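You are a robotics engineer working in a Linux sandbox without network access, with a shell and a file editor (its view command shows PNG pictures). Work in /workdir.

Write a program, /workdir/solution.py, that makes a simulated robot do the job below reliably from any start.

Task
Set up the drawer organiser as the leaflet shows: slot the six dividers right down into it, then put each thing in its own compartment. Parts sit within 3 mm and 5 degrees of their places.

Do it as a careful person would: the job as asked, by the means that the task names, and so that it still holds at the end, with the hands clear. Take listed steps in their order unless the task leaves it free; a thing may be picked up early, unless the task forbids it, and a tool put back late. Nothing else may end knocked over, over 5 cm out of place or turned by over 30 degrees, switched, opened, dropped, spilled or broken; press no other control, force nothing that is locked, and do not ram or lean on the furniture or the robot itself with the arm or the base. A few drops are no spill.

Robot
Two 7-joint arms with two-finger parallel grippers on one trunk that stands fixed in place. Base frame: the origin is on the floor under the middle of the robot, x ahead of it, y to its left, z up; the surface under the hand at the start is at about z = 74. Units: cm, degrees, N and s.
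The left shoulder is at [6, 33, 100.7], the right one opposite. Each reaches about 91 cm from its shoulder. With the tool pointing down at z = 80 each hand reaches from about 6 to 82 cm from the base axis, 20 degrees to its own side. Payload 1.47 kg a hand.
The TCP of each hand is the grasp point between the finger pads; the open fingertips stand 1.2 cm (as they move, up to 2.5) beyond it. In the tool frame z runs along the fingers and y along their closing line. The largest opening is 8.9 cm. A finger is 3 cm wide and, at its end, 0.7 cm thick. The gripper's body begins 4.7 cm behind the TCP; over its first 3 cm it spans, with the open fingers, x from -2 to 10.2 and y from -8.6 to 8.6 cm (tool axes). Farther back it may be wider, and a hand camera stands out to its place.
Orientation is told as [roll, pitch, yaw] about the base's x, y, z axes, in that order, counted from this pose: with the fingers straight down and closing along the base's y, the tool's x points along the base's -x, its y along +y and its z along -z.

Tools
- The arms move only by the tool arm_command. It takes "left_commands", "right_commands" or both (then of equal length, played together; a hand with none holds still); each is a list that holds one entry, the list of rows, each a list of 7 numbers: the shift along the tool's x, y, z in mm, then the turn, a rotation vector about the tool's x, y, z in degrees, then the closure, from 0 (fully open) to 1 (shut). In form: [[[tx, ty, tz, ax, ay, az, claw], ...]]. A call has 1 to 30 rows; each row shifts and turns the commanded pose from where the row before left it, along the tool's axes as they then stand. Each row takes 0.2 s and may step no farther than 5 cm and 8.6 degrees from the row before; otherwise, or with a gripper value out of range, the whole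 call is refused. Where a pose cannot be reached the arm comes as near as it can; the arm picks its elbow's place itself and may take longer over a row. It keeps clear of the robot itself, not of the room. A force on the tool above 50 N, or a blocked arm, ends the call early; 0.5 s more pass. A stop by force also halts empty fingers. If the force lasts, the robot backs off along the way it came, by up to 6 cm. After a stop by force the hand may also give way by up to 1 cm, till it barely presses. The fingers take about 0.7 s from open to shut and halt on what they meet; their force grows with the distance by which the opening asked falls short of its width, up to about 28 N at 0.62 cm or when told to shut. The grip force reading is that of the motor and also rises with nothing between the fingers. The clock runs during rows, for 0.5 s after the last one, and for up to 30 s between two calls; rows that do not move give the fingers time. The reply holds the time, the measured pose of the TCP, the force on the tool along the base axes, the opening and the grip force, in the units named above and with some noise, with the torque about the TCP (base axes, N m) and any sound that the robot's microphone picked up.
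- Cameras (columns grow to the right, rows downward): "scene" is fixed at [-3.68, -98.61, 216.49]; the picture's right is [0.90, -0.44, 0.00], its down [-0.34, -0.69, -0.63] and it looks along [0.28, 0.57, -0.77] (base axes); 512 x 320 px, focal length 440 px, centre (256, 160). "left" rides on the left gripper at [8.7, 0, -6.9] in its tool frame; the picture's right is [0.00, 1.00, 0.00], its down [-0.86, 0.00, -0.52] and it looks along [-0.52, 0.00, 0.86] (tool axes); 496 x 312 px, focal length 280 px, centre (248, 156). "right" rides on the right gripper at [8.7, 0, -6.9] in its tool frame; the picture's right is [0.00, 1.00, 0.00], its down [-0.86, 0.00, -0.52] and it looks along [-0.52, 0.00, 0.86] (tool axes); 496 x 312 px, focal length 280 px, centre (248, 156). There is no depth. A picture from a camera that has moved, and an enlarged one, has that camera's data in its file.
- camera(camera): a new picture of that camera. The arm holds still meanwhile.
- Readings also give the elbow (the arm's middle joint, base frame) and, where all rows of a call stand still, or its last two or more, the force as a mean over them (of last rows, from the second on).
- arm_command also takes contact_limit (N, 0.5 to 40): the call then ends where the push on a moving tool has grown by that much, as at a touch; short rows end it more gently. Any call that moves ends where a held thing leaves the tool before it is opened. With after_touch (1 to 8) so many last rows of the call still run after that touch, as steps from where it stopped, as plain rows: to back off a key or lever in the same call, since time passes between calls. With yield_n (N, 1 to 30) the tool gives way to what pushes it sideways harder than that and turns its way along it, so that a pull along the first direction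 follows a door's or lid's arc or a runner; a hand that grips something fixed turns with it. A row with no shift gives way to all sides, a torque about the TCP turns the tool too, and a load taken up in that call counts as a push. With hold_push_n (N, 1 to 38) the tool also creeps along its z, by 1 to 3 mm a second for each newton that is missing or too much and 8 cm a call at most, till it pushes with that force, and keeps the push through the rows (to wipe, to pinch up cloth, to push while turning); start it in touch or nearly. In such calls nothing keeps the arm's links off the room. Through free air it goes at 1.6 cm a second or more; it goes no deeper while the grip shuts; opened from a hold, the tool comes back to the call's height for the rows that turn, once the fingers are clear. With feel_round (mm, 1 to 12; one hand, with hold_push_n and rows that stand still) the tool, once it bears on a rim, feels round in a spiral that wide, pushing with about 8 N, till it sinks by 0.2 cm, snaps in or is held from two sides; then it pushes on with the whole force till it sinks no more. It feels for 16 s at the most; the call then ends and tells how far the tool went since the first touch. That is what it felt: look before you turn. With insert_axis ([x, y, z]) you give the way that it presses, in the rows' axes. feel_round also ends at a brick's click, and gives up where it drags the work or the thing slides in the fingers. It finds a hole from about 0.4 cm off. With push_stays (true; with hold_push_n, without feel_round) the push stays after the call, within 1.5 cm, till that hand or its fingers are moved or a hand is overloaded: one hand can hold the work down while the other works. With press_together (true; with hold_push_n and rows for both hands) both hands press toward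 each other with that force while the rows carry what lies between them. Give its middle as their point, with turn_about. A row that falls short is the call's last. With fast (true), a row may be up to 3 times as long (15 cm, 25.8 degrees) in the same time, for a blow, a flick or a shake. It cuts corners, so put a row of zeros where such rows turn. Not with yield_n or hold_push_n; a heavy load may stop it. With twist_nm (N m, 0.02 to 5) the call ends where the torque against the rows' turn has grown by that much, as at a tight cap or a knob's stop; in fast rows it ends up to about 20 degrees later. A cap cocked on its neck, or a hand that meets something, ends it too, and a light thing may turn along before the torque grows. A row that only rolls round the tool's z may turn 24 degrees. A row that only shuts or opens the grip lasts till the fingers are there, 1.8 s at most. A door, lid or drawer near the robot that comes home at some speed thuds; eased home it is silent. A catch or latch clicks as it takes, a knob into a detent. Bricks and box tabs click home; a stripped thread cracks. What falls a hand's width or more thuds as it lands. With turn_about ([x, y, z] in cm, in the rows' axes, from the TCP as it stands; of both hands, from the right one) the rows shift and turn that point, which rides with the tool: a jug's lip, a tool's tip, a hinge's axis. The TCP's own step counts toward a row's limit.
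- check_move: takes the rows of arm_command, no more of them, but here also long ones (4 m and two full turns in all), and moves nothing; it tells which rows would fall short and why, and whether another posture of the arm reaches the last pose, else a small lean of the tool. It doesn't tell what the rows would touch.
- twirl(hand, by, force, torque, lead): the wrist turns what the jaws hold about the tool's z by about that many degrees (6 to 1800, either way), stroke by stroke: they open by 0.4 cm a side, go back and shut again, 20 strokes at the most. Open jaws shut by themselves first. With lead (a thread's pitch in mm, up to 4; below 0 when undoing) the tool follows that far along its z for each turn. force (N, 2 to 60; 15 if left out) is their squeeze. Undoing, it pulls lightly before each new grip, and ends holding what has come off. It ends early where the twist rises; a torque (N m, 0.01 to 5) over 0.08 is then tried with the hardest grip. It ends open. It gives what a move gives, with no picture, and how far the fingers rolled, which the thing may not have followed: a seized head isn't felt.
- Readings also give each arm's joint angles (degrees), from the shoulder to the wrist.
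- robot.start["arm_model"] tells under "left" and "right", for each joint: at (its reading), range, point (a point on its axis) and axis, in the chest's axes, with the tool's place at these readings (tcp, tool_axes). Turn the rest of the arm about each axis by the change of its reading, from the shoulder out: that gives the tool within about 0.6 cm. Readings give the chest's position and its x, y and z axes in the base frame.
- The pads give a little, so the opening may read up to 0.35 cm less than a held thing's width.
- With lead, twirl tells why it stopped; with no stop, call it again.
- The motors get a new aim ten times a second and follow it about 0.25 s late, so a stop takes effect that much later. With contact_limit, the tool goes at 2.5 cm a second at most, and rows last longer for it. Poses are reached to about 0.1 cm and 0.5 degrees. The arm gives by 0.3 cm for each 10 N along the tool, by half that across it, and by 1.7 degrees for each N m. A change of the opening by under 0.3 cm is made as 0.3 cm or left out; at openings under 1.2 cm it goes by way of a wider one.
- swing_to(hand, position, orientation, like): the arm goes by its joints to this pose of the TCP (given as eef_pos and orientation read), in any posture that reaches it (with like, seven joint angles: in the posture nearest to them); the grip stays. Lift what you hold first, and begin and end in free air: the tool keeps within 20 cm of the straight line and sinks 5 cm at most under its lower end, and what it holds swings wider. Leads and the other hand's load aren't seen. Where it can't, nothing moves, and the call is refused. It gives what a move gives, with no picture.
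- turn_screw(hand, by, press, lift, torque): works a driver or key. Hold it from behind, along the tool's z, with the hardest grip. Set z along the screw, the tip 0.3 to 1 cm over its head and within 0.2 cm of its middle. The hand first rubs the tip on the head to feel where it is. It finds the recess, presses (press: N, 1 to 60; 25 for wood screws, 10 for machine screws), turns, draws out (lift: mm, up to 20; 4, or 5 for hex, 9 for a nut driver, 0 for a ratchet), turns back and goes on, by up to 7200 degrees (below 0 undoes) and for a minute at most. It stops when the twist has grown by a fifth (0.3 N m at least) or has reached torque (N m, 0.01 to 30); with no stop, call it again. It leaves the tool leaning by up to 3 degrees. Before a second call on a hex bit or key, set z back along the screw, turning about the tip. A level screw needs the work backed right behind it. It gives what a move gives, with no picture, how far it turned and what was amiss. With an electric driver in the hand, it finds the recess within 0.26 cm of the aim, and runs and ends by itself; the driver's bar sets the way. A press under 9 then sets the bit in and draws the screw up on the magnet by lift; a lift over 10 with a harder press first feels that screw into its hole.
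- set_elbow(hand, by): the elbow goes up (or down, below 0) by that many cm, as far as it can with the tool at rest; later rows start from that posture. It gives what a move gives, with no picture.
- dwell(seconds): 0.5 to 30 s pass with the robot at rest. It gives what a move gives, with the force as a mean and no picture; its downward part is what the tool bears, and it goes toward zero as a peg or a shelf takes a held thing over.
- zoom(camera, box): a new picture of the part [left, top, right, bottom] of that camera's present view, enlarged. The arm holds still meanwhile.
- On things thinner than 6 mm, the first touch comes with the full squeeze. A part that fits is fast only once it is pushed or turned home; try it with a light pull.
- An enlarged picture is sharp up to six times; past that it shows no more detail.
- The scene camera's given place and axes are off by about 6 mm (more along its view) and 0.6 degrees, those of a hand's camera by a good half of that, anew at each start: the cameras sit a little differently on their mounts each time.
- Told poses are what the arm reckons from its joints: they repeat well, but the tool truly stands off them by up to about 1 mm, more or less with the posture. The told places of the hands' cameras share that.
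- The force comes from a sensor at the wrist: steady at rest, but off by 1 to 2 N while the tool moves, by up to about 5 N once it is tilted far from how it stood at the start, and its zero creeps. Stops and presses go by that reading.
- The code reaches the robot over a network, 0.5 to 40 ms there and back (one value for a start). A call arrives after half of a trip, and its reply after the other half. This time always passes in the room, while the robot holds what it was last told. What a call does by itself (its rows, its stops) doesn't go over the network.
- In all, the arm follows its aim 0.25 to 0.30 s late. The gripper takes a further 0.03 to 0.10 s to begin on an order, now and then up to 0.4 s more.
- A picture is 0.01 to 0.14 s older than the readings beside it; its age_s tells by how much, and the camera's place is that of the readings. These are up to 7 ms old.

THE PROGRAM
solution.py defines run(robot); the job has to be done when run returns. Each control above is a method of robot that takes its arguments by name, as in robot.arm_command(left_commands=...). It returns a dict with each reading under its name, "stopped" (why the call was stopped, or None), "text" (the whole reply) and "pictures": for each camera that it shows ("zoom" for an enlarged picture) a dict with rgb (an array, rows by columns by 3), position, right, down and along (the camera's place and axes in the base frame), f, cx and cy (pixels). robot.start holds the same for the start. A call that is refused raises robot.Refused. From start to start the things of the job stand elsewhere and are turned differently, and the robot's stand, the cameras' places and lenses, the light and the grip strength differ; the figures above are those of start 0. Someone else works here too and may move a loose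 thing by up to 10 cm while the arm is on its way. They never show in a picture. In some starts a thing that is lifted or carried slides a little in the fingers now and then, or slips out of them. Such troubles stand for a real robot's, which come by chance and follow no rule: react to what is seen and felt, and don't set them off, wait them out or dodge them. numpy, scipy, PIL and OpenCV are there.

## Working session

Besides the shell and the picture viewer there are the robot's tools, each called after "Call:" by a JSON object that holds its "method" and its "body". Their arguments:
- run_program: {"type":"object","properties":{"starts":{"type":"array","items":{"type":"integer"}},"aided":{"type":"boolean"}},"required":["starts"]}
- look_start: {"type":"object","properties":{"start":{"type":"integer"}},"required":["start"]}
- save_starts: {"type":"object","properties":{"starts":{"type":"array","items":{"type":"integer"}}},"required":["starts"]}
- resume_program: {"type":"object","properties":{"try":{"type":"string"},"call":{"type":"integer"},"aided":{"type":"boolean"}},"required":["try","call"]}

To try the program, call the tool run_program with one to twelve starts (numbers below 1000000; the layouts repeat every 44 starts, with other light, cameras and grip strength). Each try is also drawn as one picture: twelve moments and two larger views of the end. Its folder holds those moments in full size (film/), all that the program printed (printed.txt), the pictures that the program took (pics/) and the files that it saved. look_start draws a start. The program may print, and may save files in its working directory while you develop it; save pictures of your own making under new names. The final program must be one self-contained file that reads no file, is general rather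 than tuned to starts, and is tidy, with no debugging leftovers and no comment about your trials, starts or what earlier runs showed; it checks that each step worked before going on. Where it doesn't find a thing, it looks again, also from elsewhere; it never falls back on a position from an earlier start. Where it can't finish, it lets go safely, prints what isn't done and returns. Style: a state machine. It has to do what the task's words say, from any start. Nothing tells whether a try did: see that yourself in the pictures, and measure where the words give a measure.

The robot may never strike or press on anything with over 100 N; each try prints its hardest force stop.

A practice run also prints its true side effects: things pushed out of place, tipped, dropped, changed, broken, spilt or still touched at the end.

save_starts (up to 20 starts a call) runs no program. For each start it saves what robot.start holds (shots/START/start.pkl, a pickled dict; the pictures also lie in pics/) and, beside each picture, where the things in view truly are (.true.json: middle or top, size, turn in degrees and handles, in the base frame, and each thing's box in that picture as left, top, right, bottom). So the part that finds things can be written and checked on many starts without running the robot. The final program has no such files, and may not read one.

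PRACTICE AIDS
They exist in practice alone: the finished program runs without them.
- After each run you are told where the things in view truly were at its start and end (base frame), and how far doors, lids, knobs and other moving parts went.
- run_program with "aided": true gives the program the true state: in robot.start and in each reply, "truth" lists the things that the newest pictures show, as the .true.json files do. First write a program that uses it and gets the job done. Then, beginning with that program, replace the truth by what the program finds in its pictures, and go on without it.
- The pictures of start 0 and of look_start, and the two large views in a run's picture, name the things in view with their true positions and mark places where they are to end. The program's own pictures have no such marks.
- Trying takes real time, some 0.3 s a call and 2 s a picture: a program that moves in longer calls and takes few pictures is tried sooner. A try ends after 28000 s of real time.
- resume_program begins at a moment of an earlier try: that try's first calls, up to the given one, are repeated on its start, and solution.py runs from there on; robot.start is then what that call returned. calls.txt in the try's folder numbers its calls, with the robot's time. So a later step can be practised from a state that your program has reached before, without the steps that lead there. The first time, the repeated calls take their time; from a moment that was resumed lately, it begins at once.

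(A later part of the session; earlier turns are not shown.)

```bash
cd /workdir; cat src/g_plan.py src/e_calib.py; cat dev_tail.py; cat rp.py; cat lib.py
```

```text
# ---------------------------------------------------------------- planning a grip

def lattice(xs, ys, zs, pitch):
    """Points on the underside and the flanks of a box in the tool's frame."""
    axes = [np.linspace(a, b, int(abs(b - a) / step) + 2) for (a, b), step in zip((xs, ys, zs), (pitch, pitch, 2 * pitch))]
    points = np.array(list(itertools.product(*axes)))
    return points[np.isin(points[:, 0], xs) | np.isin(points[:, 1], ys) | (points[:, 2] == zs[0])]


FINGER_POINTS = np.vstack([lattice((-1.5, 1.5), (0, 0.7), (0, -3.7), 0.38),
                           lattice((-0.75, 0.75), (0.7, 1.25), (-0.85, -3.7), 0.38),
                           lattice((-1.2, 1.2), (0, 1.8), (-3.7, -6), 0.7)])
BODY_POINTS = np.vstack([lattice((-2, 2), (-8.6, 8.6), (-4.7, -5), 1.5), lattice((2, 11.5), (-2.5, 2.5), (-4.7, -11), 1.5),
                         ring(5, 5, -10, 5)])
BODY = [block(4.4, 15, -14, -4.2), block(9.5, 5, -12, -4.7).moved(pose((6.5, 0, 0))), turned((10, -40), (10, -10))]
GROUND = [block(400, 400, -20, 0)]

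PITCHES = (0, 6, -6, 12, -12, 18, -18, 24, -24)
BAYS = (pose((10.5, -6.15, FLOOR), 90), pose((9.0, -6.25, FLOOR)))
# By how much the fingers open past a part's width, and what the room round them then counts for.
ROOMY, TIGHT = {1.8: 1.0, 0.8: 0.6}, {0.36: 1.0}
MEETING = np.array([45, 0, TABLE + 11])


def hand_bodies(tool, opening):
    return [(BODY, tool), *[(FINGER, tool @ frame) for frame in finger_frames(opening)]]


def clearance(tool, openings, bodies, most=1.0):
    """The least distance between the hand, at any of the openings, and the bodies."""
    fingers = [put(frame, FINGER_POINTS) for opening in openings for frame in finger_frames(opening)]
    points = put(tool, np.vstack([BODY_POINTS, *fingers]))
    points = points[points[:, 2] < TABLE + 11]
    for solids, frame in bodies:
        local = put(inv(frame), points)
        for solid in solids:
            near = local[((local > solid.points.min(0) - most) & (local < solid.points.max(0) + most)).all(1)]
            if solid.normal is None and len(near):
                most = min(most, solid.distance(near).min())
    return most


@dataclass
class Hold:
    """A way to have a part in the fingers: the tool's pose in the part's frame, and the width between the pads."""
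    tool: np.ndarray
    width: float
    cost: float

    @classmethod
    def at(cls, aim, width, past=0.0, cost=0.0):
        """The hold whose fingertips go so far past a pose's origin, down its z."""
        return cls(aim @ FINGERS_DOWN @ pose((0, 0, past - tip_of(width))), width, cost)

    def spins(self, kind):
        """The holds that are like this one, since the part looks the same when turned."""
        return [replace(self, tool=pose(yaw=spin) @ self.tool) for spin in np.arange(0, 360, kind.period or 15)]


def top_holds(kind, pitches, depth, grips):
    """Grips on a part's top, the best first. The short divider is taken beside its middle notch."""
    at = (1.9 * (kind is SHORT), 0, kind.size[2] - depth)
    narrowest, shortfall = min(grips.values()), kind.depth - depth
    holds = [Hold.at(pose(at, turn, pitch), width, cost=0.03 * abs(pitch) + 0.25 * (width - narrowest) + shortfall)
             for pitch in pitches for turn, width in grips.items()]
    return sorted(holds, key=lambda hold: hold.cost)


def side_holds(kind):
    """Grips that leave the top free: a thing by its foot, a divider edge to edge or by an end."""
    length, width, height = kind.size
    if kind in DIVIDERS:
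        turns = list(itertools.product(np.arange(0, kind.period, 180), (90, -90)))
        places = [0, *np.outer((2.5, length / 2 - 2.5, length / 2 + 0.3), (1, -1)).flat]
        return ([Hold.at(pose(kind.middle, turn, pitch), width, 2.2 - length / 2) for turn, pitch in turns] +
                [Hold.at(pose((x, 0, height / 2), turn, 0, roll), height, past, 0.1 * abs(x) + 1.4 - 2 * past)
                 for turn, roll in turns for x in places for past in (0.7, 0.08)])
    return [Hold.at(pose((0, 0, z), turn, side * pitch), across, past, 0.01 * abs(pitch - 90) + 0.1 * across - 0.3 * (z + past))
            for across, turn in {length: 90, width: 0}.items() if across < 7 for z in (1.4, 0.5)
            for past in ((0.5, -0.8) if kind.period else (0.5,)) for pitch in (90, 65, 115, 150, 180) for side in (1, -1)]


def grasps(arm, kind, frame, hold):
    """The hold's spins, with their tool coordinates, that the arm can reach and rise from. None leans on the leaflet."""
    for spun in hold.spins(kind):
        tool = frame @ spun.tool
        if tool[2, 2] < -0.7 and tool[0, 2] > -0.45:
            middle = arm.middle_yaw(tool[:3, 3]) - 10 * arm.side
            q = coordinates(tool, middle)
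            if abs(q[3] - middle) < 150 and arm.reaches(q) and arm.reaches(at_least(q, SAFE + 3)):
                yield spun, q


def squared(tool, planned):
    """The planned tool pose as seen from the real one, once the pads have centred the part and turned it flat on them."""
    error = inv(tool) @ planned
    return twist(np.r_[error[:3, 3], Rotation.from_matrix(error[:3, :3]).as_rotvec(degrees=True)] * (1, 0, 1, 0, 1, 0))


def bring(kind, held, goal, q):
    """The tool coordinates that stand a part upright on its goal, from its pose with the tool at q."""
    level = righting(held[:3, 2])
    turn = wrap(yaw_of(goal) - yaw_of(level @ held), kind.period) if kind.period else 0
    return coordinates(pose(put(goal, kind.middle), turn) @ level @ pose(-put(held, kind.middle)) @ tool_pose(q), q[3])


def release_height(q, width, bodies, needed=0.2):
    """How far above q the fingers have the room to let go."""
    height = 0.1
    while height < 2.8:
        room = clearance(tool_pose(raised(q, height)), (width, width + 0.6), bodies, 0.25)
        if room >= needed:
            return height
        height += max(0.1, needed - room)
    return np.inf


@dataclass
class Plan:
    """What one hand does: it takes the part, and either sets it down or hands it over."""
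    cost: float
    arm: Arm
    hold: Hold
    opening: float
    pick: np.ndarray
    offer: np.ndarray = None    # the other hand's pose, where the part is taken from that
    goal: np.ndarray = None     # in the organiser
    place: np.ndarray = None
    then: 'Plan' = None


def cheapest(plans):
    return min(filter(None, plans), key=lambda plan: plan.cost, default=None)


class Planner:
    """Finds hands and grips that take a part to its goal, past the other bodies."""

    def __init__(self, arms, part, box, bodies, plays):
        self.both, self.part, self.kind, self.box, self.plays = arms, part, part.kind, box, plays
        self.arms = arms[:1] if part.kind in DIVIDERS else arms
        self.depths = (self.kind.depth, 1.0 if part.kind in DIVIDERS else 0.7)
        self.bodies = [*bodies, (GROUND, pose(UP * np.clip(part.kind.heights(part.frame).min(), TABLE, TABLE + RACK)))]
        taken = any(norm((inv(box) @ frame - BAYS[1])[:2, 3]) < 4 for _, frame in bodies)
        self.bays = () if taken or self.kind in (*DIVIDERS, PUNCH) else BAYS

    def plan(self):
        frame, goal = self.part.frame, self.part.goal
        return (self.direct(frame, goal, PITCHES[:5]) or self.relay(PITCHES) or self.direct(frame, goal, PITCHES[5:])
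                or self.rescue())

    def pickings(self, arm, frame, hold):
        openings = {min(hold.width + play, OPEN): share for play, share in self.plays.items()}
        for spun, q in grasps(arm, self.kind, frame, hold):
            free, opening = max((share * clearance(tool_pose(q), (hold.width, opening), self.bodies), opening)
                                for opening, share in openings.items())
            if free > 0.06:
                failures = sum(norm((q - missed) / (1, 1, 1, 25, 25, 25)) < 0.8 for missed in self.part.misses)
                strain = 0.001 * abs(q[3] - arm.middle_yaw(q)) + 0.02 * norm(q[4:])
                yield Plan(hold.cost + 2 * (1 - free) ** 2 + strain + 3 * failures, arm, spun, opening, q)

    def completed(self, starts, hold, goal):
        """The best of the plans, all for one arm, with a way added to set the part down on a goal."""
        arm = starts[0].arm
        falls = [(release_height(q, hold.width, self.bodies), q) for _, q in grasps(arm, self.kind, self.box @ goal, hold)]
        return cheapest(replace(plan, goal=goal, place=q,
                                cost=plan.cost + fall + 0.001 * (abs(q[3] - arm.middle_yaw(q)) + abs(q[3] - plan.pick[3])))
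                        for plan in starts for fall, q in falls if fall < np.inf)

    def direct(self, frame, goal, pitches):
        """One hand all the way: with a full grip if there is room for it, else with one on the very top."""
        for depth in self.depths:
            best = None
            for hold, arm in itertools.product(top_holds(self.kind, pitches, depth, self.kind.grips), self.arms):
                if (best is None or hold.cost < best.cost) and any(grasps(arm, self.kind, self.box @ goal, hold)):
                    starts = list(self.pickings(arm, frame, hold))
                    best = cheapest([best, starts and self.completed(starts, hold, goal)])
            if best:
                return best
        return None

    def relay(self, pitches):
        """What no hand can take all the way changes hands in the double compartment."""
        legs = [(self.direct(self.part.frame, bay, pitches), self.direct(self.box @ bay, self.part.goal, pitches))
                for bay in self.bays]
        return cheapest(replace(first, cost=first.cost + second.cost) for first, second in legs if first and second)

    def meeting(self, given, hold):
        """The other hand's plan to take the part with a hold, the two hands standing in a V over the table; or None."""
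        taker = next(arm for arm in self.both if arm is not given.arm)
        first, second = given.hold.tool[:3, 2], hold.tool[:3, 2]
        if not -0.65 < first @ second < 0.3:
            return None
        up, across = -(first + second) / norm(first + second), taker.side * (first - second) / norm(first - second)
        frame = pose_of([np.cross(across, up), across, up], (0, 0, 0))
        tools = [frame @ given.hold.tool, frame @ hold.tool]
        lowest = min(self.kind.heights(frame).min(), *[put(tool, BODY_POINTS)[:, 2].min() for tool in tools])
        shift = pose(MEETING - np.r_[(tools[0] + tools[1])[:2, 3] / 2, lowest])
        offer, pick = (coordinates(shift @ tool, 170 * arm.side) for tool, arm in zip(tools, (given.arm, taker)))
        if max(abs(abs(offer[3]) - 170), abs(abs(pick[3]) - 170)) > 120:
            return None
        opening = min(hold.width + 1.6, OPEN)
        for mover, widths, still in ((hold, (hold.width, opening), given.hold), (given.hold, (given.hold.width + 1,), hold)):
            in_the_way = hand_bodies(still.tool, still.width)
            if any(clearance(mover.tool @ pose(-back * UP), widths, in_the_way) < 0.35 for back in (0, 2, 4)):
                return None
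        return Plan(hold.cost, taker, hold, opening, pick, offer)

    def handed_on(self, given, spare):
        """The plan that follows when a hand has the part: the other takes it by its top, or (so many times) by a side."""
        tops = [hold for depth in self.depths for hold in top_holds(self.kind, PITCHES, depth, self.kind.grips)]
        for goal, hold in itertools.product((self.part.goal, *self.bays), tops):
            taking = next(filter(None, (self.meeting(given, spun) for spun in hold.spins(self.kind))), None)
            if taking and taking.arm in self.arms and (plan := self.completed([taking], hold, goal)):
                return plan
        for hold in side_holds(self.kind) * (spare > 0):
            for taking in filter(None, (self.meeting(given, spun) for spun in hold.spins(self.kind))):
                if then := self.handed_on(taking, spare - 1):
                    return replace(taking, then=then)
        return None

    def rescue(self):
        """A part that lies over is picked up anyhow and set upright from hand to hand."""
        starts = [plan for arm in self.arms for hold in side_holds(self.kind)
                  for plan in self.pickings(arm, self.part.frame, hold)]
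        for spare, start in itertools.product((0, 1), sorted(starts, key=lambda plan: plan.cost)[:25]):
            if then := self.handed_on(start, spare):
                return replace(start, then=then)
        return None


DARK = Tint(0.08, -0.2, 0.0, 0.2)


def finger_shift(view):
    """How far the fingers seem to stand off their place, along the tool's axes, before the mount is known."""
    bare = copy.copy(view)
    bare.covers = []
    bare.mount(np.zeros(6))
    pads = Kind('pads', (0, 0, 0), DARK, [solid.moved(frame) for frame in finger_frames(view.opening) for solid in FINGER[:2]])
    return (inv(view.tool) @ fit([bare], pads, view.tool, (0.9, 0.9, 0.9, 0, 0, 0)).frame)[:3, 3]


def adjust(views, box, shift):
    """The error of a camera's mount and the organiser's pose, from the fingers and the organiser's outline.

    The unknowns: the mount (6), the organiser (4), how far blur moves each kind of edge (2), and
    for each view how far the tool stands off its told place (3).
    """
    spread = np.r_[[0.4] * 3, [0.5] * 3, 3, 3, 0.3, 5, 0.4, 0.4, [0.04] * 3 * len(views)]
    x = np.zeros(len(spread))

    def bodies(x, k):
        views[k].mount(x[:6])
        return [(ORGANISER.solids, pose(x[12 + 3 * k:15 + 3 * k]) @ box @ pose(x[6:9], yaw=x[9])), *views[k].covers]

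    def residuals(x):
        frames, out = [bodies(x, k) for k in range(len(views))], []
        for k, body, points, normals, pixels, weights in matches:
            gap = ((pixels - views[k].project(put(frames[k][body][1], points))) * normals).sum(1) - x[10 + (body > 0)]
            out.append(weights * np.sign(gap) * np.sqrt(np.log1p((gap / soft) ** 2)))
        return np.concatenate([*out, x / spread])

    x[:3] = -shift
    bodies_seen = [fit([view], ORGANISER, bodies(x, k)[0][1], (1.5, 1.5, 0, 0, 0, 3)).frame for k, view in enumerate(views)]
    for reach in (4.0, 4.0, 3.0, 2.0, 2.0):
        matches, soft = [], 0.25 * reach if bodies_seen is None else 3.0
        for k, view in enumerate(views):
            for body, (solids, frame) in enumerate(bodies(x, k)):
                frame = frame if body or bodies_seen is None else bodies_seen[k]
                points, normals = outline(view, solids, frame, [] if body else view.covers)
                keep = (points[:, 2] > -1.5) & (np.abs(points[:, 1]) < 0.75) if body else points[:, 2] > 2
                if keep.any():
                    pixels = view.project(put(frame, points[keep]))
                    offsets, clear = nearest_edges(view, pixels, normals[keep], DARK if body else WOOD, reach)
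                    weights = np.sqrt(clear) * (0.4 if body else 0.8)
                    matches.append((k, body, points[keep], normals[keep], pixels + normals[keep] * offsets[:, None], weights))
        x, bodies_seen = least_squares(residuals, x, x_scale=spread, max_nfev=6).x, None
    gaps = residuals(x)[:-len(x)]
    weights = np.concatenate([match[5] for match in matches])
    support = float(np.mean((weights > 0.3) & (np.abs(gaps) < 1.2 * weights)))
    note('calibrated', x[:6], x[10:12], 'jitter', x[12:].std(), 'support', support)  #dbg
    return x[:6], Fit(box @ pose(x[6:9], yaw=x[9]), support, len(gaps))


def calibrate(views, box):
    """The best adjustment from several first guesses: a finger's inner edges can pass for its outline."""
    shifts = [finger_shift(view) for view in views]
    tries = [adjust(views, box, shift) for shift in (np.median(shifts, axis=0), np.zeros(3), *shifts)]
    return max(tries, key=lambda result: result[1].support)


import sys, pickle, traceback, time, warnings
T0=time.time(); MAXCALLS=1100; MAXWALL=2700
LOG=sys.stdout
REC=dict(views=[],fits=[],calls=[]); TRUTH=[]; DEPTH=[0]
def fmt(a):
    if isinstance(a,np.ndarray) and a.shape==(4,4):
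        with warnings.catch_warnings():
            warnings.simplefilter('ignore'); e=Rotation.from_matrix(a[:3,:3]).as_euler('xyz',degrees=True)
        return '<%.2f %.2f %.2f|%.1f %.1f %.2f>'%(*a[:3,3],*e)
    if isinstance(a,np.ndarray) and a.ndim==0: return '%.2f'%a
    if isinstance(a,(np.ndarray,list,tuple)): return '['+' '.join(fmt(b) for b in a)+']'
    if isinstance(a,(float,np.floating)): return '%.2f'%a
    if isinstance(a,Fit): return 'fit(%s s%.2f n%d)'%(fmt(a.frame),a.support,a.points)
    return str(a)
def note(*a): print('c%d f%d'%(len(REC['calls']),len(REC['fits'])-1),*map(fmt,a),*(['wall %d'%(time.time()-T0)] if a[0]=='==' else []),file=LOG,flush=True)
def truth(kind,frame):
    c=put(frame,(0,0,kind.size[2]/2)); ts=[t for t in TRUTH if t['name']==kind.name]
    if not ts: return ''
    t=min(ts,key=lambda t:norm(c-t['centre'])); y=t['yaw']+(90 if t['size'][1]>t['size'][0] else 0)
    return 'TRUE-%s yaw %.0f tilt %s'%(fmt(np.array(t['centre'])-c),wrap(y-yaw_of(frame),min(kind.period,180)) if kind.period else 0,t['tilt'])
class Recorder:
    def __init__(s,robot): s.r=robot; s.start=robot.start; s.Refused=robot.Refused
    def __getattr__(s,name):
        def call(**k):
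            if len(REC['calls'])>MAXCALLS or time.time()-T0>MAXWALL: raise SystemError('dev limit')
            r=getattr(s.r,name)(**k)
            REC['calls'].append((name,k,{a:b for a,b in r.items() if a not in('pictures','arm_model')}))
            if r.get('pictures') and 'truth' in r: TRUTH[:]=r['truth']
            return r
        return call
_run=run
def run(robot):
    global LOG,fit,search
    LOG=open('log.txt','w'); f0,s0=fit,search
    names={id(v):n for n,v in globals().items() if isinstance(v,Kind)}
    sol={id(v.solids):n+'.solids' for n,v in globals().items() if isinstance(v,Kind)}; sol.update({id(WALLS):'WALLS',id(FINGER):'FINGER',id(BODY):'BODY'})
    pb=lambda bs:[(sol[id(s)],f) for s,f in bs if id(s) in sol]
    def pv(v):
        if not hasattr(v,'no'):
            v.no=len(REC['views']); REC['views'].append(dict(png=cv2.imencode('.png',np.round(v.rgb*255).astype(np.uint8))[1],f=v.focal,centre=v.centre,tool=v.tool,opening=v.opening,call=len(REC['calls']),truth=list(TRUTH)))
        return v.no,v.camera,pb(v.covers)
    def rfit(views,kind,frame,spans,others=(),pivot=None):
        r=f0(views,kind,frame,spans,others,pivot)
        if id(kind) in names and not DEPTH[0]: REC['fits'].append(('fit',[pv(v) for v in views],names[id(kind)],frame,spans,pb(others),pivot,r.frame,r.support))
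        return r
    def rsearch(views,kind,area,level,yaws,others=(),count=30):
        DEPTH[0]+=1
        try: r=s0(views,kind,area,level,yaws,others,count)
        finally: DEPTH[0]-=1
        REC['fits'].append(('search',[pv(v) for v in views],names.get(id(kind)),area,(level,yaws),pb(others),None,r[0][1].frame,r[0][1].support))
        return r
    fit,search=rfit,rsearch
    try: DEV_RUN(Recorder(robot))
    except Exception: note('CRASH',traceback.format_exc()); print('CRASH')
    finally: pickle.dump(REC,open('rec.pkl','wb'))
DEV_RUN=_run
def show_plan(p,part):
    while p:
        note('plan',p.arm.name,'BAY'*(p.goal is not None and p.goal is not part.goal),p.cost,'w',p.hold.width,p.opening,'hold',p.hold.tool@FINGERS_DOWN,'pick',p.pick,*(['offer',p.offer] if p.offer is not None else []),*(['place',p.place] if p.place is not None else [])); p=p.then
from lib import *
class Run:
    def __init__(s,name):
        s.R=pickle.load(open(glob.glob(f'/workdir/runs/{name}/rec.pkl')[0],'rb')); s.cache={}
    def bodies(s,bs): return [(eval(n,vars(S)),f) for n,f in bs]
    def view(s,ref):
        no,cam,cov=ref; d=s.R['views'][no]
        pic=dict(rgb=cv2.imdecode(d['png'],1),f=d['f'],cx=d['centre'][0]+.5,cy=d['centre'][1]+.5,right=cam[:3,0],down=cam[:3,1],along=cam[:3,2])
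        v=View(pic,d['tool'][:3,3],d['opening'],np.zeros(6)); v.tool=d['tool']; v.camera=cam; v.eye=cam[:3,3]; v.covers=s.bodies(cov); v.truth=d['truth']; v.call=d['call']
        return v
    def get(s,i):
        t,vs,k,frame,spans,others,pivot,res,sup=s.R['fits'][i]
        return dict(type=t,views=[s.view(v) for v in vs],kind=getattr(S,k),frame=frame,spans=spans,others=s.bodies(others),pivot=pivot,res=res,support=sup)
    def redo(s,i,**kw):
        g={**s.get(i),**kw}
        if g['type']=='fit': return fit(g['views'],g['kind'],g['frame'],g['spans'],g['others'],g['pivot'])
        return search(g['views'],g['kind'],g['frame'],*g['spans'],g['others'])
    def show(s,i,scale=1.5,k=0,gamma=.8,res=None,extra=()):
        g=s.get(i); v=g['views'][k]
        im=draw(v,[(g['kind'].solids,g['res'] if res is None else res)],scale,others=v.covers+g['others'],gamma=gamma)
        for j in extra:
            h=s.get(j); im=draw(v,[(h['kind'].solids,h['res'])],scale,col=(255,0,255),im=im,others=v.covers+h['others'])
        cv2.putText(im,f"f{i} {g['kind'].name} {g['support']:.2f}",(3,14),0,.5,(255,255,0)); return im
def tr(v,kind,frame):
    S.TRUTH[:]=v.truth; return truth(kind,frame)
if __name__=='__main__':
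    ims=[]; sc=1.5
    for a in sys.argv[1:]:
        if a.startswith('x'): sc=float(a[1:])
        elif '_' in a: r=Run(a)
        else:
            p=[int(b) for b in a.split('+')]; ims.append(r.show(p[0],sc,extra=p[1:]))
    tile(ims,int(3.05/sc))
import glob,pickle,numpy as np,cv2,time,sys
src=''.join(open(f).read() for f in sorted(glob.glob('/workdir/src/*.py')))
open('/workdir/_all.py','w').write(src+open('/workdir/dev_tail.py').read())
import _all as S
from _all import *
from ov import tile
np.set_printoptions(precision=2,suppress=True,linewidth=190)
def draw(view,bodies,scale=2,col=(0,255,0),im=None,others=None,gamma=1):
    if im is None: im=cv2.resize((view.rgb**gamma*255).astype(np.uint8),None,fx=scale,fy=scale,interpolation=cv2.INTER_CUBIC)
    for solids,frame in bodies:
        P,N=outline(view,solids,frame,view.covers if others is None else others)
        for u in view.project(put(frame,P)):
            cv2.circle(im,tuple(np.round(((u+.5)*scale-.5)*16).astype(int).tolist()),10,col,-1,cv2.LINE_AA,4)
    return im
def crop(im,view,P,r,scale=2):
    u=np.round(view.project(np.array(P,float))*scale).astype(int); im=np.pad(im,((r*3,r*3),(r*3,r*3),(0,0))); u=np.clip(u,-r,[im.shape[1]-5*r,im.shape[0]-5*r])+3*r
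    return im[u[1]-r:u[1]+r,u[0]-r:u[0]+r]
def V(r,err=np.zeros(6)): return View(r,r['tcp'],r['width'],err)
def truth_of(R): return {t['name']:t for r in R for t in r['truth']}
def tframe(t): return pose((*t['centre'][:2],t['foot_top_z'][0]),t['yaw']+(90 if t['size'][1]>t['size'][0] else 0))
```

Call:
{"method": "run_program", "body": {"starts": [242,236,300,315,322,327], "aided": true}}

```text
start 242: the program ran to its end; ended at 1726 s after 873 calls; force stops 0; side effects: none; picture: runs/034_start242/film.png
truly, at the start (base frame, cm): drawer organiser middle [55.0, -1.4, 75.8], turned -87.0 degrees; long divider middle [59.5, 34.3, 76.0], turned 2.0 degrees; long divider middle [59.7, 31.1, 76.0], turned 2.0 degrees; cross divider middle [59.8, 27.9, 76.0], turned 2.0 degrees; cross divider middle [59.9, 24.7, 76.0], turned 2.0 degrees; cross divider middle [60.0, 21.5, 76.0], turned 2.0 degrees; short divider middle [60.1, 18.3, 76.0], turned 2.0 degrees; memo cube middle [58.3, -34.4, 76.5], turned 81.0 degrees; staple box middle [73.0, -16.7, 76.1], turned -87.0 degrees; paper clip tub middle [49.3, -45.2, 76.4], turned -90.0 degrees; hole punch middle [67.8, -26.2, 76.6], turned 0.0 degrees; address stamp middle [59.0, -45.2, 77.3], turned -70.0 degrees; correction fluid bottle middle [73.0, -9.7, 77.7], turned -90.0 degrees; battery carton middle [49.0, -36.0, 77.0], turned -102.0 degrees; paste pot middle [75.9, 4.9, 77.0], turned -130.0 degrees; block rubber middle [68.8, -44.8, 75.4], turned -115.0 degrees
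truly, at the end (base frame, cm): drawer organiser middle [55.1, -1.5, 75.8], turned -87.0 degrees; long divider middle [52.5, -1.7, 75.9], turned -87.0 degrees; long divider middle [57.7, -1.4, 75.9], turned -87.0 degrees; cross divider middle [55.2, -4.7, 75.9], turned 3.0 degrees; cross divider middle [54.7, 6.5, 75.9], turned 3.0 degrees; cross divider middle [54.9, 1.7, 75.9], turned 3.0 degrees; short divider middle [58.5, -9.4, 75.9], turned 2.0 degrees; memo cube middle [48.6, 9.3, 76.6], turned 93.0 degrees; staple box middle [49.0, 3.8, 76.2], turned -87.0 degrees; paper clip tub middle [49.2, -1.9, 76.5], turned -12.0 degrees; hole punch middle [49.4, -10.7, 76.7], turned 93.0 degrees; address stamp middle [54.6, 9.6, 77.4], turned -88.0 degrees; correction fluid bottle middle [54.7, 4.0, 77.8], turned -82.0 degrees; battery carton middle [55.1, -1.6, 77.1], turned -87.0 degrees; paste pot middle [55.3, -7.1, 77.1], turned -142.0 degrees; block rubber middle [55.6, -12.7, 75.5], turned -87.0 degrees
Slot: the organiser is not where it was
Check: the organiser is not where it was
Pick: the cross divider is not where it was
Pick: the stamp tin is not where it was
Check: the washi tape roll is not in its compartment
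Check: the organiser is not where it was
Check: the organiser is not where it was
Place: the correction fluid bottle is not to be seen in the fingers
Place: the organiser is not where it was
All parts are in their places.

start 236: the program ran to its end; ended at 1606 s after 817 calls; force stops 0; side effects: none; picture: runs/034_start236/film.png
truly, at the start (base frame, cm): drawer organiser middle [44.6, 7.8, 75.8], turned -91.0 degrees; long divider middle [49.2, 44.4, 76.0], turned 1.0 degrees; long divider middle [49.3, 41.2, 76.0], turned 1.0 degrees; cross divider middle [49.4, 38.0, 76.0], turned 1.0 degrees; cross divider middle [49.5, 34.8, 76.0], turned 1.0 degrees; cross divider middle [49.5, 31.6, 76.0], turned 1.0 degrees; short divider middle [49.6, 28.4, 76.0], turned 1.0 degrees; memo cube middle [50.8, -24.8, 76.5], turned 57.0 degrees; staple box middle [63.0, -6.7, 76.1], turned -87.0 degrees; paper clip tub middle [40.8, -37.7, 76.4], turned -128.0 degrees; hole punch middle [57.8, -16.2, 76.6], turned 0.0 degrees; address stamp middle [48.8, -32.9, 77.3], turned 14.0 degrees; correction fluid bottle middle [63.0, 0.3, 77.7], turned -90.0 degrees; battery carton middle [39.0, -26.0, 77.0], turned -102.0 degrees; paste pot middle [61.0, 15.6, 77.0], turned -164.0 degrees; block rubber middle [56.9, -34.9, 75.4], turned 54.0 degrees
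truly, at the end (base frame, cm): drawer organiser middle [44.6, 7.7, 75.8], turned -91.0 degrees; long divider middle [42.0, 7.7, 75.9], turned -91.0 degrees; long divider middle [47.2, 7.7, 75.9], turned -91.0 degrees; cross divider middle [44.6, 4.5, 75.9], turned 0.0 degrees; cross divider middle [44.6, 10.9, 75.9], turned 0.0 degrees; cross divider middle [44.7, 15.7, 75.9], turned -1.0 degrees; short divider middle [47.6, -0.4, 75.9], turned -1.0 degrees; staple box middle [38.6, 13.3, 76.2], turned -90.0 degrees; paper clip tub middle [38.6, 7.7, 76.5], turned -68.0 degrees; hole punch middle [38.4, -1.0, 76.7], turned 90.0 degrees; address stamp middle [44.6, 18.9, 77.4], turned 89.0 degrees; correction fluid bottle middle [44.6, 13.3, 77.8], turned -90.0 degrees; battery carton middle [44.6, 7.7, 77.1], turned -90.0 degrees; paste pot middle [44.5, 2.0, 77.1], turned -165.0 degrees; block rubber middle [44.5, -3.5, 75.5], turned 90.0 degrees; washi tape roll middle [50.8, 18.9, 76.0], turned -76.0 degrees
Check: the long divider is not in its slots
Place: the drawing pin box is not to be seen in the fingers
Pick: the twine spool is not where it was
Pick: the twine spool is not where it was
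Pick: the left hand was stopped: stopped in row 9 (left hand): the force on the tool changed by as much as was asked; the commanded pose now lies on the row's line, as far along as the tool got
Pick: the right hand was stopped: stopped in row 9 (right hand): the force on the tool changed by as much as was asked; the commanded pose now lies on the row's line, as far along as the tool got
Pick: the left hand was stopped: stopped in row 10 (left hand): the force on the tool changed by as much as was asked; the commanded pose now lies on the row's line, as far along as the tool got
Pick: the address stamp is not where it was
Place: the organiser is not where it was
All parts are in their places.

start 300: the program ran to its end; ended at 1510 s after 764 calls; force stops 0; side effects: none; picture: runs/034_start300/film.png
truly, at the start (base frame, cm): drawer organiser middle [49.9, -1.1, 75.8], turned -87.0 degrees; long divider middle [52.6, 33.8, 76.0], turned -1.0 degrees; long divider middle [52.6, 30.6, 76.0], turned -1.0 degrees; cross divider middle [52.5, 27.4, 76.0], turned -1.0 degrees; cross divider middle [52.5, 24.2, 76.0], turned -1.0 degrees; cross divider middle [52.4, 21.0, 76.0], turned -1.0 degrees; short divider middle [52.4, 17.8, 76.0], turned -1.0 degrees; memo cube middle [51.8, -37.4, 76.5], turned -83.0 degrees; staple box middle [68.0, -16.7, 76.1], turned -87.0 degrees; paper clip tub middle [42.1, -46.4, 76.4], turned -92.0 degrees; hole punch middle [61.2, -27.9, 76.6], turned -2.0 degrees; address stamp middle [52.5, -44.3, 77.3], turned -94.0 degrees; correction fluid bottle middle [68.0, -9.7, 77.7], turned -90.0 degrees; battery carton middle [42.1, -37.2, 77.0], turned -104.0 degrees; paste pot middle [68.0, 4.3, 77.0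], turned -90.0 degrees; block rubber middle [59.0, -45.6, 75.4], turned 46.0 degrees
truly, at the end (base frame, cm): drawer organiser middle [49.9, -1.3, 75.8], turned -87.0 degrees; long divider middle [52.5, -1.2, 75.9], turned -87.0 degrees; long divider middle [47.3, -1.4, 75.9], turned -87.0 degrees; cross divider middle [49.5, 6.7, 75.9], turned 3.0 degrees; cross divider middle [50.0, -4.5, 75.9], turned 3.0 degrees; cross divider middle [49.8, 1.9, 75.9], turned 3.0 degrees; short divider middle [53.3, -9.2, 75.9], turned 3.0 degrees; memo cube middle [43.3, 9.5, 76.6], turned -87.0 degrees; staple box middle [43.6, 4.0, 76.2], turned -86.0 degrees; paper clip tub middle [43.8, -1.5, 76.5], turned -14.0 degrees; hole punch middle [44.2, -10.4, 76.7], turned 93.0 degrees; address stamp middle [49.3, 9.9, 77.4], turned -86.0 degrees; correction fluid bottle middle [49.6, 4.2, 77.8], turned -87.0 degrees; battery carton middle [49.9, -1.4, 77.1], turned -87.0 degrees; paste pot middle [50.2, -6.9, 77.1], turned -103.0 degrees; block rubber middle [50.5, -12.5, 75.5], turned 93.0 degrees
Check: the organiser is not where it was
Pick: the stamp tin is not where it was
Place: the stamp tin is not to be seen in the fingers
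Check: the correction fluid bottle is not in its compartment
Check: the correction fluid bottle is not in its compartment
Inspect: the organiser is not where it was
All parts are in their places.

start 315: the program ran to its end; ended at 1615 s after 813 calls; force stops 0; side effects: none; picture: runs/034_start315/film.png
truly, at the start (base frame, cm): drawer organiser middle [53.7, 11.7, 75.8], turned -86.0 degrees; long divider middle [59.5, 48.5, 76.0], turned 0.0 degrees; long divider middle [59.5, 45.3, 76.0], turned 0.0 degrees; cross divider middle [59.5, 42.1, 76.0], turned 0.0 degrees; cross divider middle [59.5, 38.9, 76.0], turned 0.0 degrees; cross divider middle [59.5, 35.7, 76.0], turned 0.0 degrees; short divider middle [59.5, 32.5, 76.0], turned 0.0 degrees; memo cube middle [58.3, -24.5, 76.5], turned -98.0 degrees; staple box middle [73.0, -1.7, 76.1], turned -87.0 degrees; paper clip tub middle [48.7, -31.5, 76.4], turned -92.0 degrees; hole punch middle [68.0, -13.3, 76.6], turned -2.0 degrees; address stamp middle [58.4, -31.9, 77.3], turned -72.0 degrees; correction fluid bottle middle [73.0, 5.3, 77.7], turned -90.0 degrees; battery carton middle [48.8, -22.3, 77.0], turned -104.0 degrees; paste pot middle [74.6, 18.1, 77.0], turned 44.0 degrees; block rubber middle [67.0, -31.1, 75.4], turned -15.0 degrees
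truly, at the end (base frame, cm): drawer organiser middle [53.7, 11.7, 75.8], turned -86.0 degrees; long divider middle [51.1, 11.5, 75.9], turned -86.0 degrees; long divider middle [56.3, 11.8, 75.9], turned -87.0 degrees; cross divider middle [53.2, 19.6, 75.9], turned 3.0 degrees; cross divider middle [53.9, 8.4, 75.9], turned 4.0 degrees; cross divider middle [53.5, 14.8, 75.9], turned 3.0 degrees; short divider middle [57.2, 3.8, 75.9], turned 4.0 degrees; memo cube middle [47.0, 22.5, 76.6], turned -86.0 degrees; staple box middle [47.3, 16.8, 76.2], turned -86.0 degrees; paper clip tub middle [47.7, 11.3, 76.5], turned -73.0 degrees; hole punch middle [48.2, 2.5, 76.7], turned 93.0 degrees; address stamp middle [53.0, 22.8, 77.4], turned -86.0 degrees; correction fluid bottle middle [53.3, 17.3, 77.8], turned -88.0 degrees; battery carton middle [53.7, 11.6, 77.1], turned -86.0 degrees; paste pot middle [54.1, 6.0, 77.1], turned 29.0 degrees; block rubber middle [54.4, 0.5, 75.5], turned -89.0 degrees
Pick: the long divider is not where it was
Pick: the long divider is not where it was
Check: the cross divider is not in its slots
Check: the organiser is not where it was
Slot: the short divider is not to be seen in the fingers
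Check: the short divider is not in its slots
Check: the washi tape roll is not in its compartment
Pick: the left hand was stopped: stopped in row 5 (left hand): the force on the tool changed by as much as was asked; the commanded pose now lies on the row's line, as far along as the tool got
Place: the organiser is not where it was
All parts are in their places.

start 322: the program ran to its end; ended at 1155 s after 619 calls; force stops 0; side effects: none; picture: runs/034_start322/film.png
truly, at the start (base frame, cm): drawer organiser middle [44.2, 7.6, 75.8], turned -91.0 degrees; long divider middle [46.6, 44.1, 76.0], turned 2.0 degrees; long divider middle [46.7, 40.9, 76.0], turned 2.0 degrees; cross divider middle [46.9, 37.7, 76.0], turned 2.0 degrees; cross divider middle [47.0, 34.5, 76.0], turned 2.0 degrees; cross divider middle [47.1, 31.3, 76.0], turned 2.0 degrees; short divider middle [47.3, 28.1, 76.0], turned 2.0 degrees; memo cube middle [48.7, -26.0, 76.5], turned -81.0 degrees; staple box middle [63.0, -6.7, 76.1], turned -87.0 degrees; paper clip tub middle [39.3, -35.2, 76.4], turned -90.0 degrees; hole punch middle [57.8, -16.2, 76.6], turned 0.0 degrees; address stamp middle [48.7, -33.8, 77.3], turned 114.0 degrees; correction fluid bottle middle [64.1, 1.4, 77.7], turned 51.0 degrees; battery carton middle [39.5, -23.6, 77.0], turned 24.0 degrees; paste pot middle [63.0, 14.3, 77.0], turned -90.0 degrees; block rubber middle [58.3, -31.9, 75.4], turned 168.0 degrees
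truly, at the end (base frame, cm): drawer organiser middle [44.1, 7.5, 75.8], turned -91.0 degrees; long divider middle [46.7, 7.4, 75.9], turned -91.0 degrees; long divider middle [41.5, 7.5, 75.9], turned -91.0 degrees; cross divider middle [44.1, 4.3, 75.9], turned -1.0 degrees; cross divider middle [44.3, 15.5, 75.9], turned -1.0 degrees; cross divider middle [44.2, 10.7, 75.9], turned -1.0 degrees; short divider middle [47.1, -0.6, 75.9], turned -1.0 degrees; staple box middle [38.3, 13.1, 76.2], turned -91.0 degrees; hole punch middle [38.0, -1.3, 76.7], turned 89.0 degrees; address stamp middle [44.3, 18.7, 77.4], turned 90.0 degrees; correction fluid bottle middle [44.2, 13.0, 77.8], turned 50.0 degrees; battery carton middle [44.2, 7.4, 77.1], turned 89.0 degrees; paste pot middle [44.2, 1.9, 77.1], turned -91.0 degrees; block rubber middle [44.0, -3.8, 75.5], turned -89.0 degrees; washi tape roll middle [50.3, 18.6, 76.0], turned 20.0 degrees; drawing pin box middle [50.2, 13.0, 76.2], turned -90.0 degrees
Check: the organiser is not where it was
Pick: the cross divider is not where it was
Pick: the twine spool is not where it was
All parts are in their places.

start 327: the program ran to its end; ended at 1472 s after 744 calls; force stops 0; side effects: none; picture: runs/034_start327/film.png
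truly, at the start (base frame, cm): drawer organiser middle [40.0, 14.0, 75.8], turned -92.0 degrees; long divider middle [44.5, 48.5, 76.0], turned 0.0 degrees; long divider middle [44.5, 45.3, 76.0], turned 0.0 degrees; cross divider middle [44.5, 42.1, 76.0], turned 0.0 degrees; cross divider middle [44.5, 38.9, 76.0], turned 0.0 degrees; cross divider middle [44.5, 35.7, 76.0], turned 0.0 degrees; short divider middle [44.5, 32.5, 76.0], turned 0.0 degrees; memo cube middle [41.1, -18.5, 76.5], turned 7.0 degrees; staple box middle [58.0, -1.7, 76.1], turned -87.0 degrees; paper clip tub middle [32.0, -28.3, 76.4], turned -98.0 degrees; hole punch middle [52.8, -11.2, 76.6], turned 0.0 degrees; address stamp middle [41.5, -30.6, 77.3], turned 8.0 degrees; correction fluid bottle middle [58.0, 5.3, 77.7], turned -90.0 degrees; battery carton middle [34.0, -21.0, 77.0], turned -102.0 degrees; paste pot middle [58.0, 19.3, 77.0], turned -90.0 degrees; block rubber middle [47.6, -29.5, 75.4], turned -85.0 degrees
truly, at the end (base frame, cm): drawer organiser middle [40.0, 13.9, 75.8], turned -92.0 degrees; long divider middle [37.4, 13.9, 75.9], turned -92.0 degrees; long divider middle [42.6, 13.7, 75.9], turned -92.0 degrees; cross divider middle [39.9, 10.7, 75.9], turned -2.0 degrees; cross divider middle [40.3, 21.8, 75.9], turned -2.0 degrees; cross divider middle [40.2, 17.0, 75.9], turned -2.0 degrees; short divider middle [42.9, 5.7, 75.9], turned -2.0 degrees; memo cube middle [34.5, 25.2, 76.6], turned -2.0 degrees; staple box middle [34.2, 19.6, 76.2], turned -93.0 degrees; paper clip tub middle [34.1, 14.1, 76.5], turned -100.0 degrees; hole punch middle [33.7, 5.2, 76.7], turned 88.0 degrees; address stamp middle [40.4, 25.0, 77.4], turned 88.0 degrees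; correction fluid bottle middle [40.2, 19.4, 77.8], turned -93.0 degrees; battery carton middle [40.1, 13.8, 77.1], turned -93.0 degrees; paste pot middle [39.9, 8.2, 77.1], turned -93.0 degrees; block rubber middle [39.7, 2.6, 75.5], turned -92.0 degrees
Check: the long divider is not in its slots
Pick: the cross divider is not where it was
Slot: the cross divider is not to be seen in the fingers
Place: the drawing pin box is not to be seen in the fingers
Check: the paper clip tub is not in its compartment
Check: the organiser is not where it was
All parts are in their places.
```

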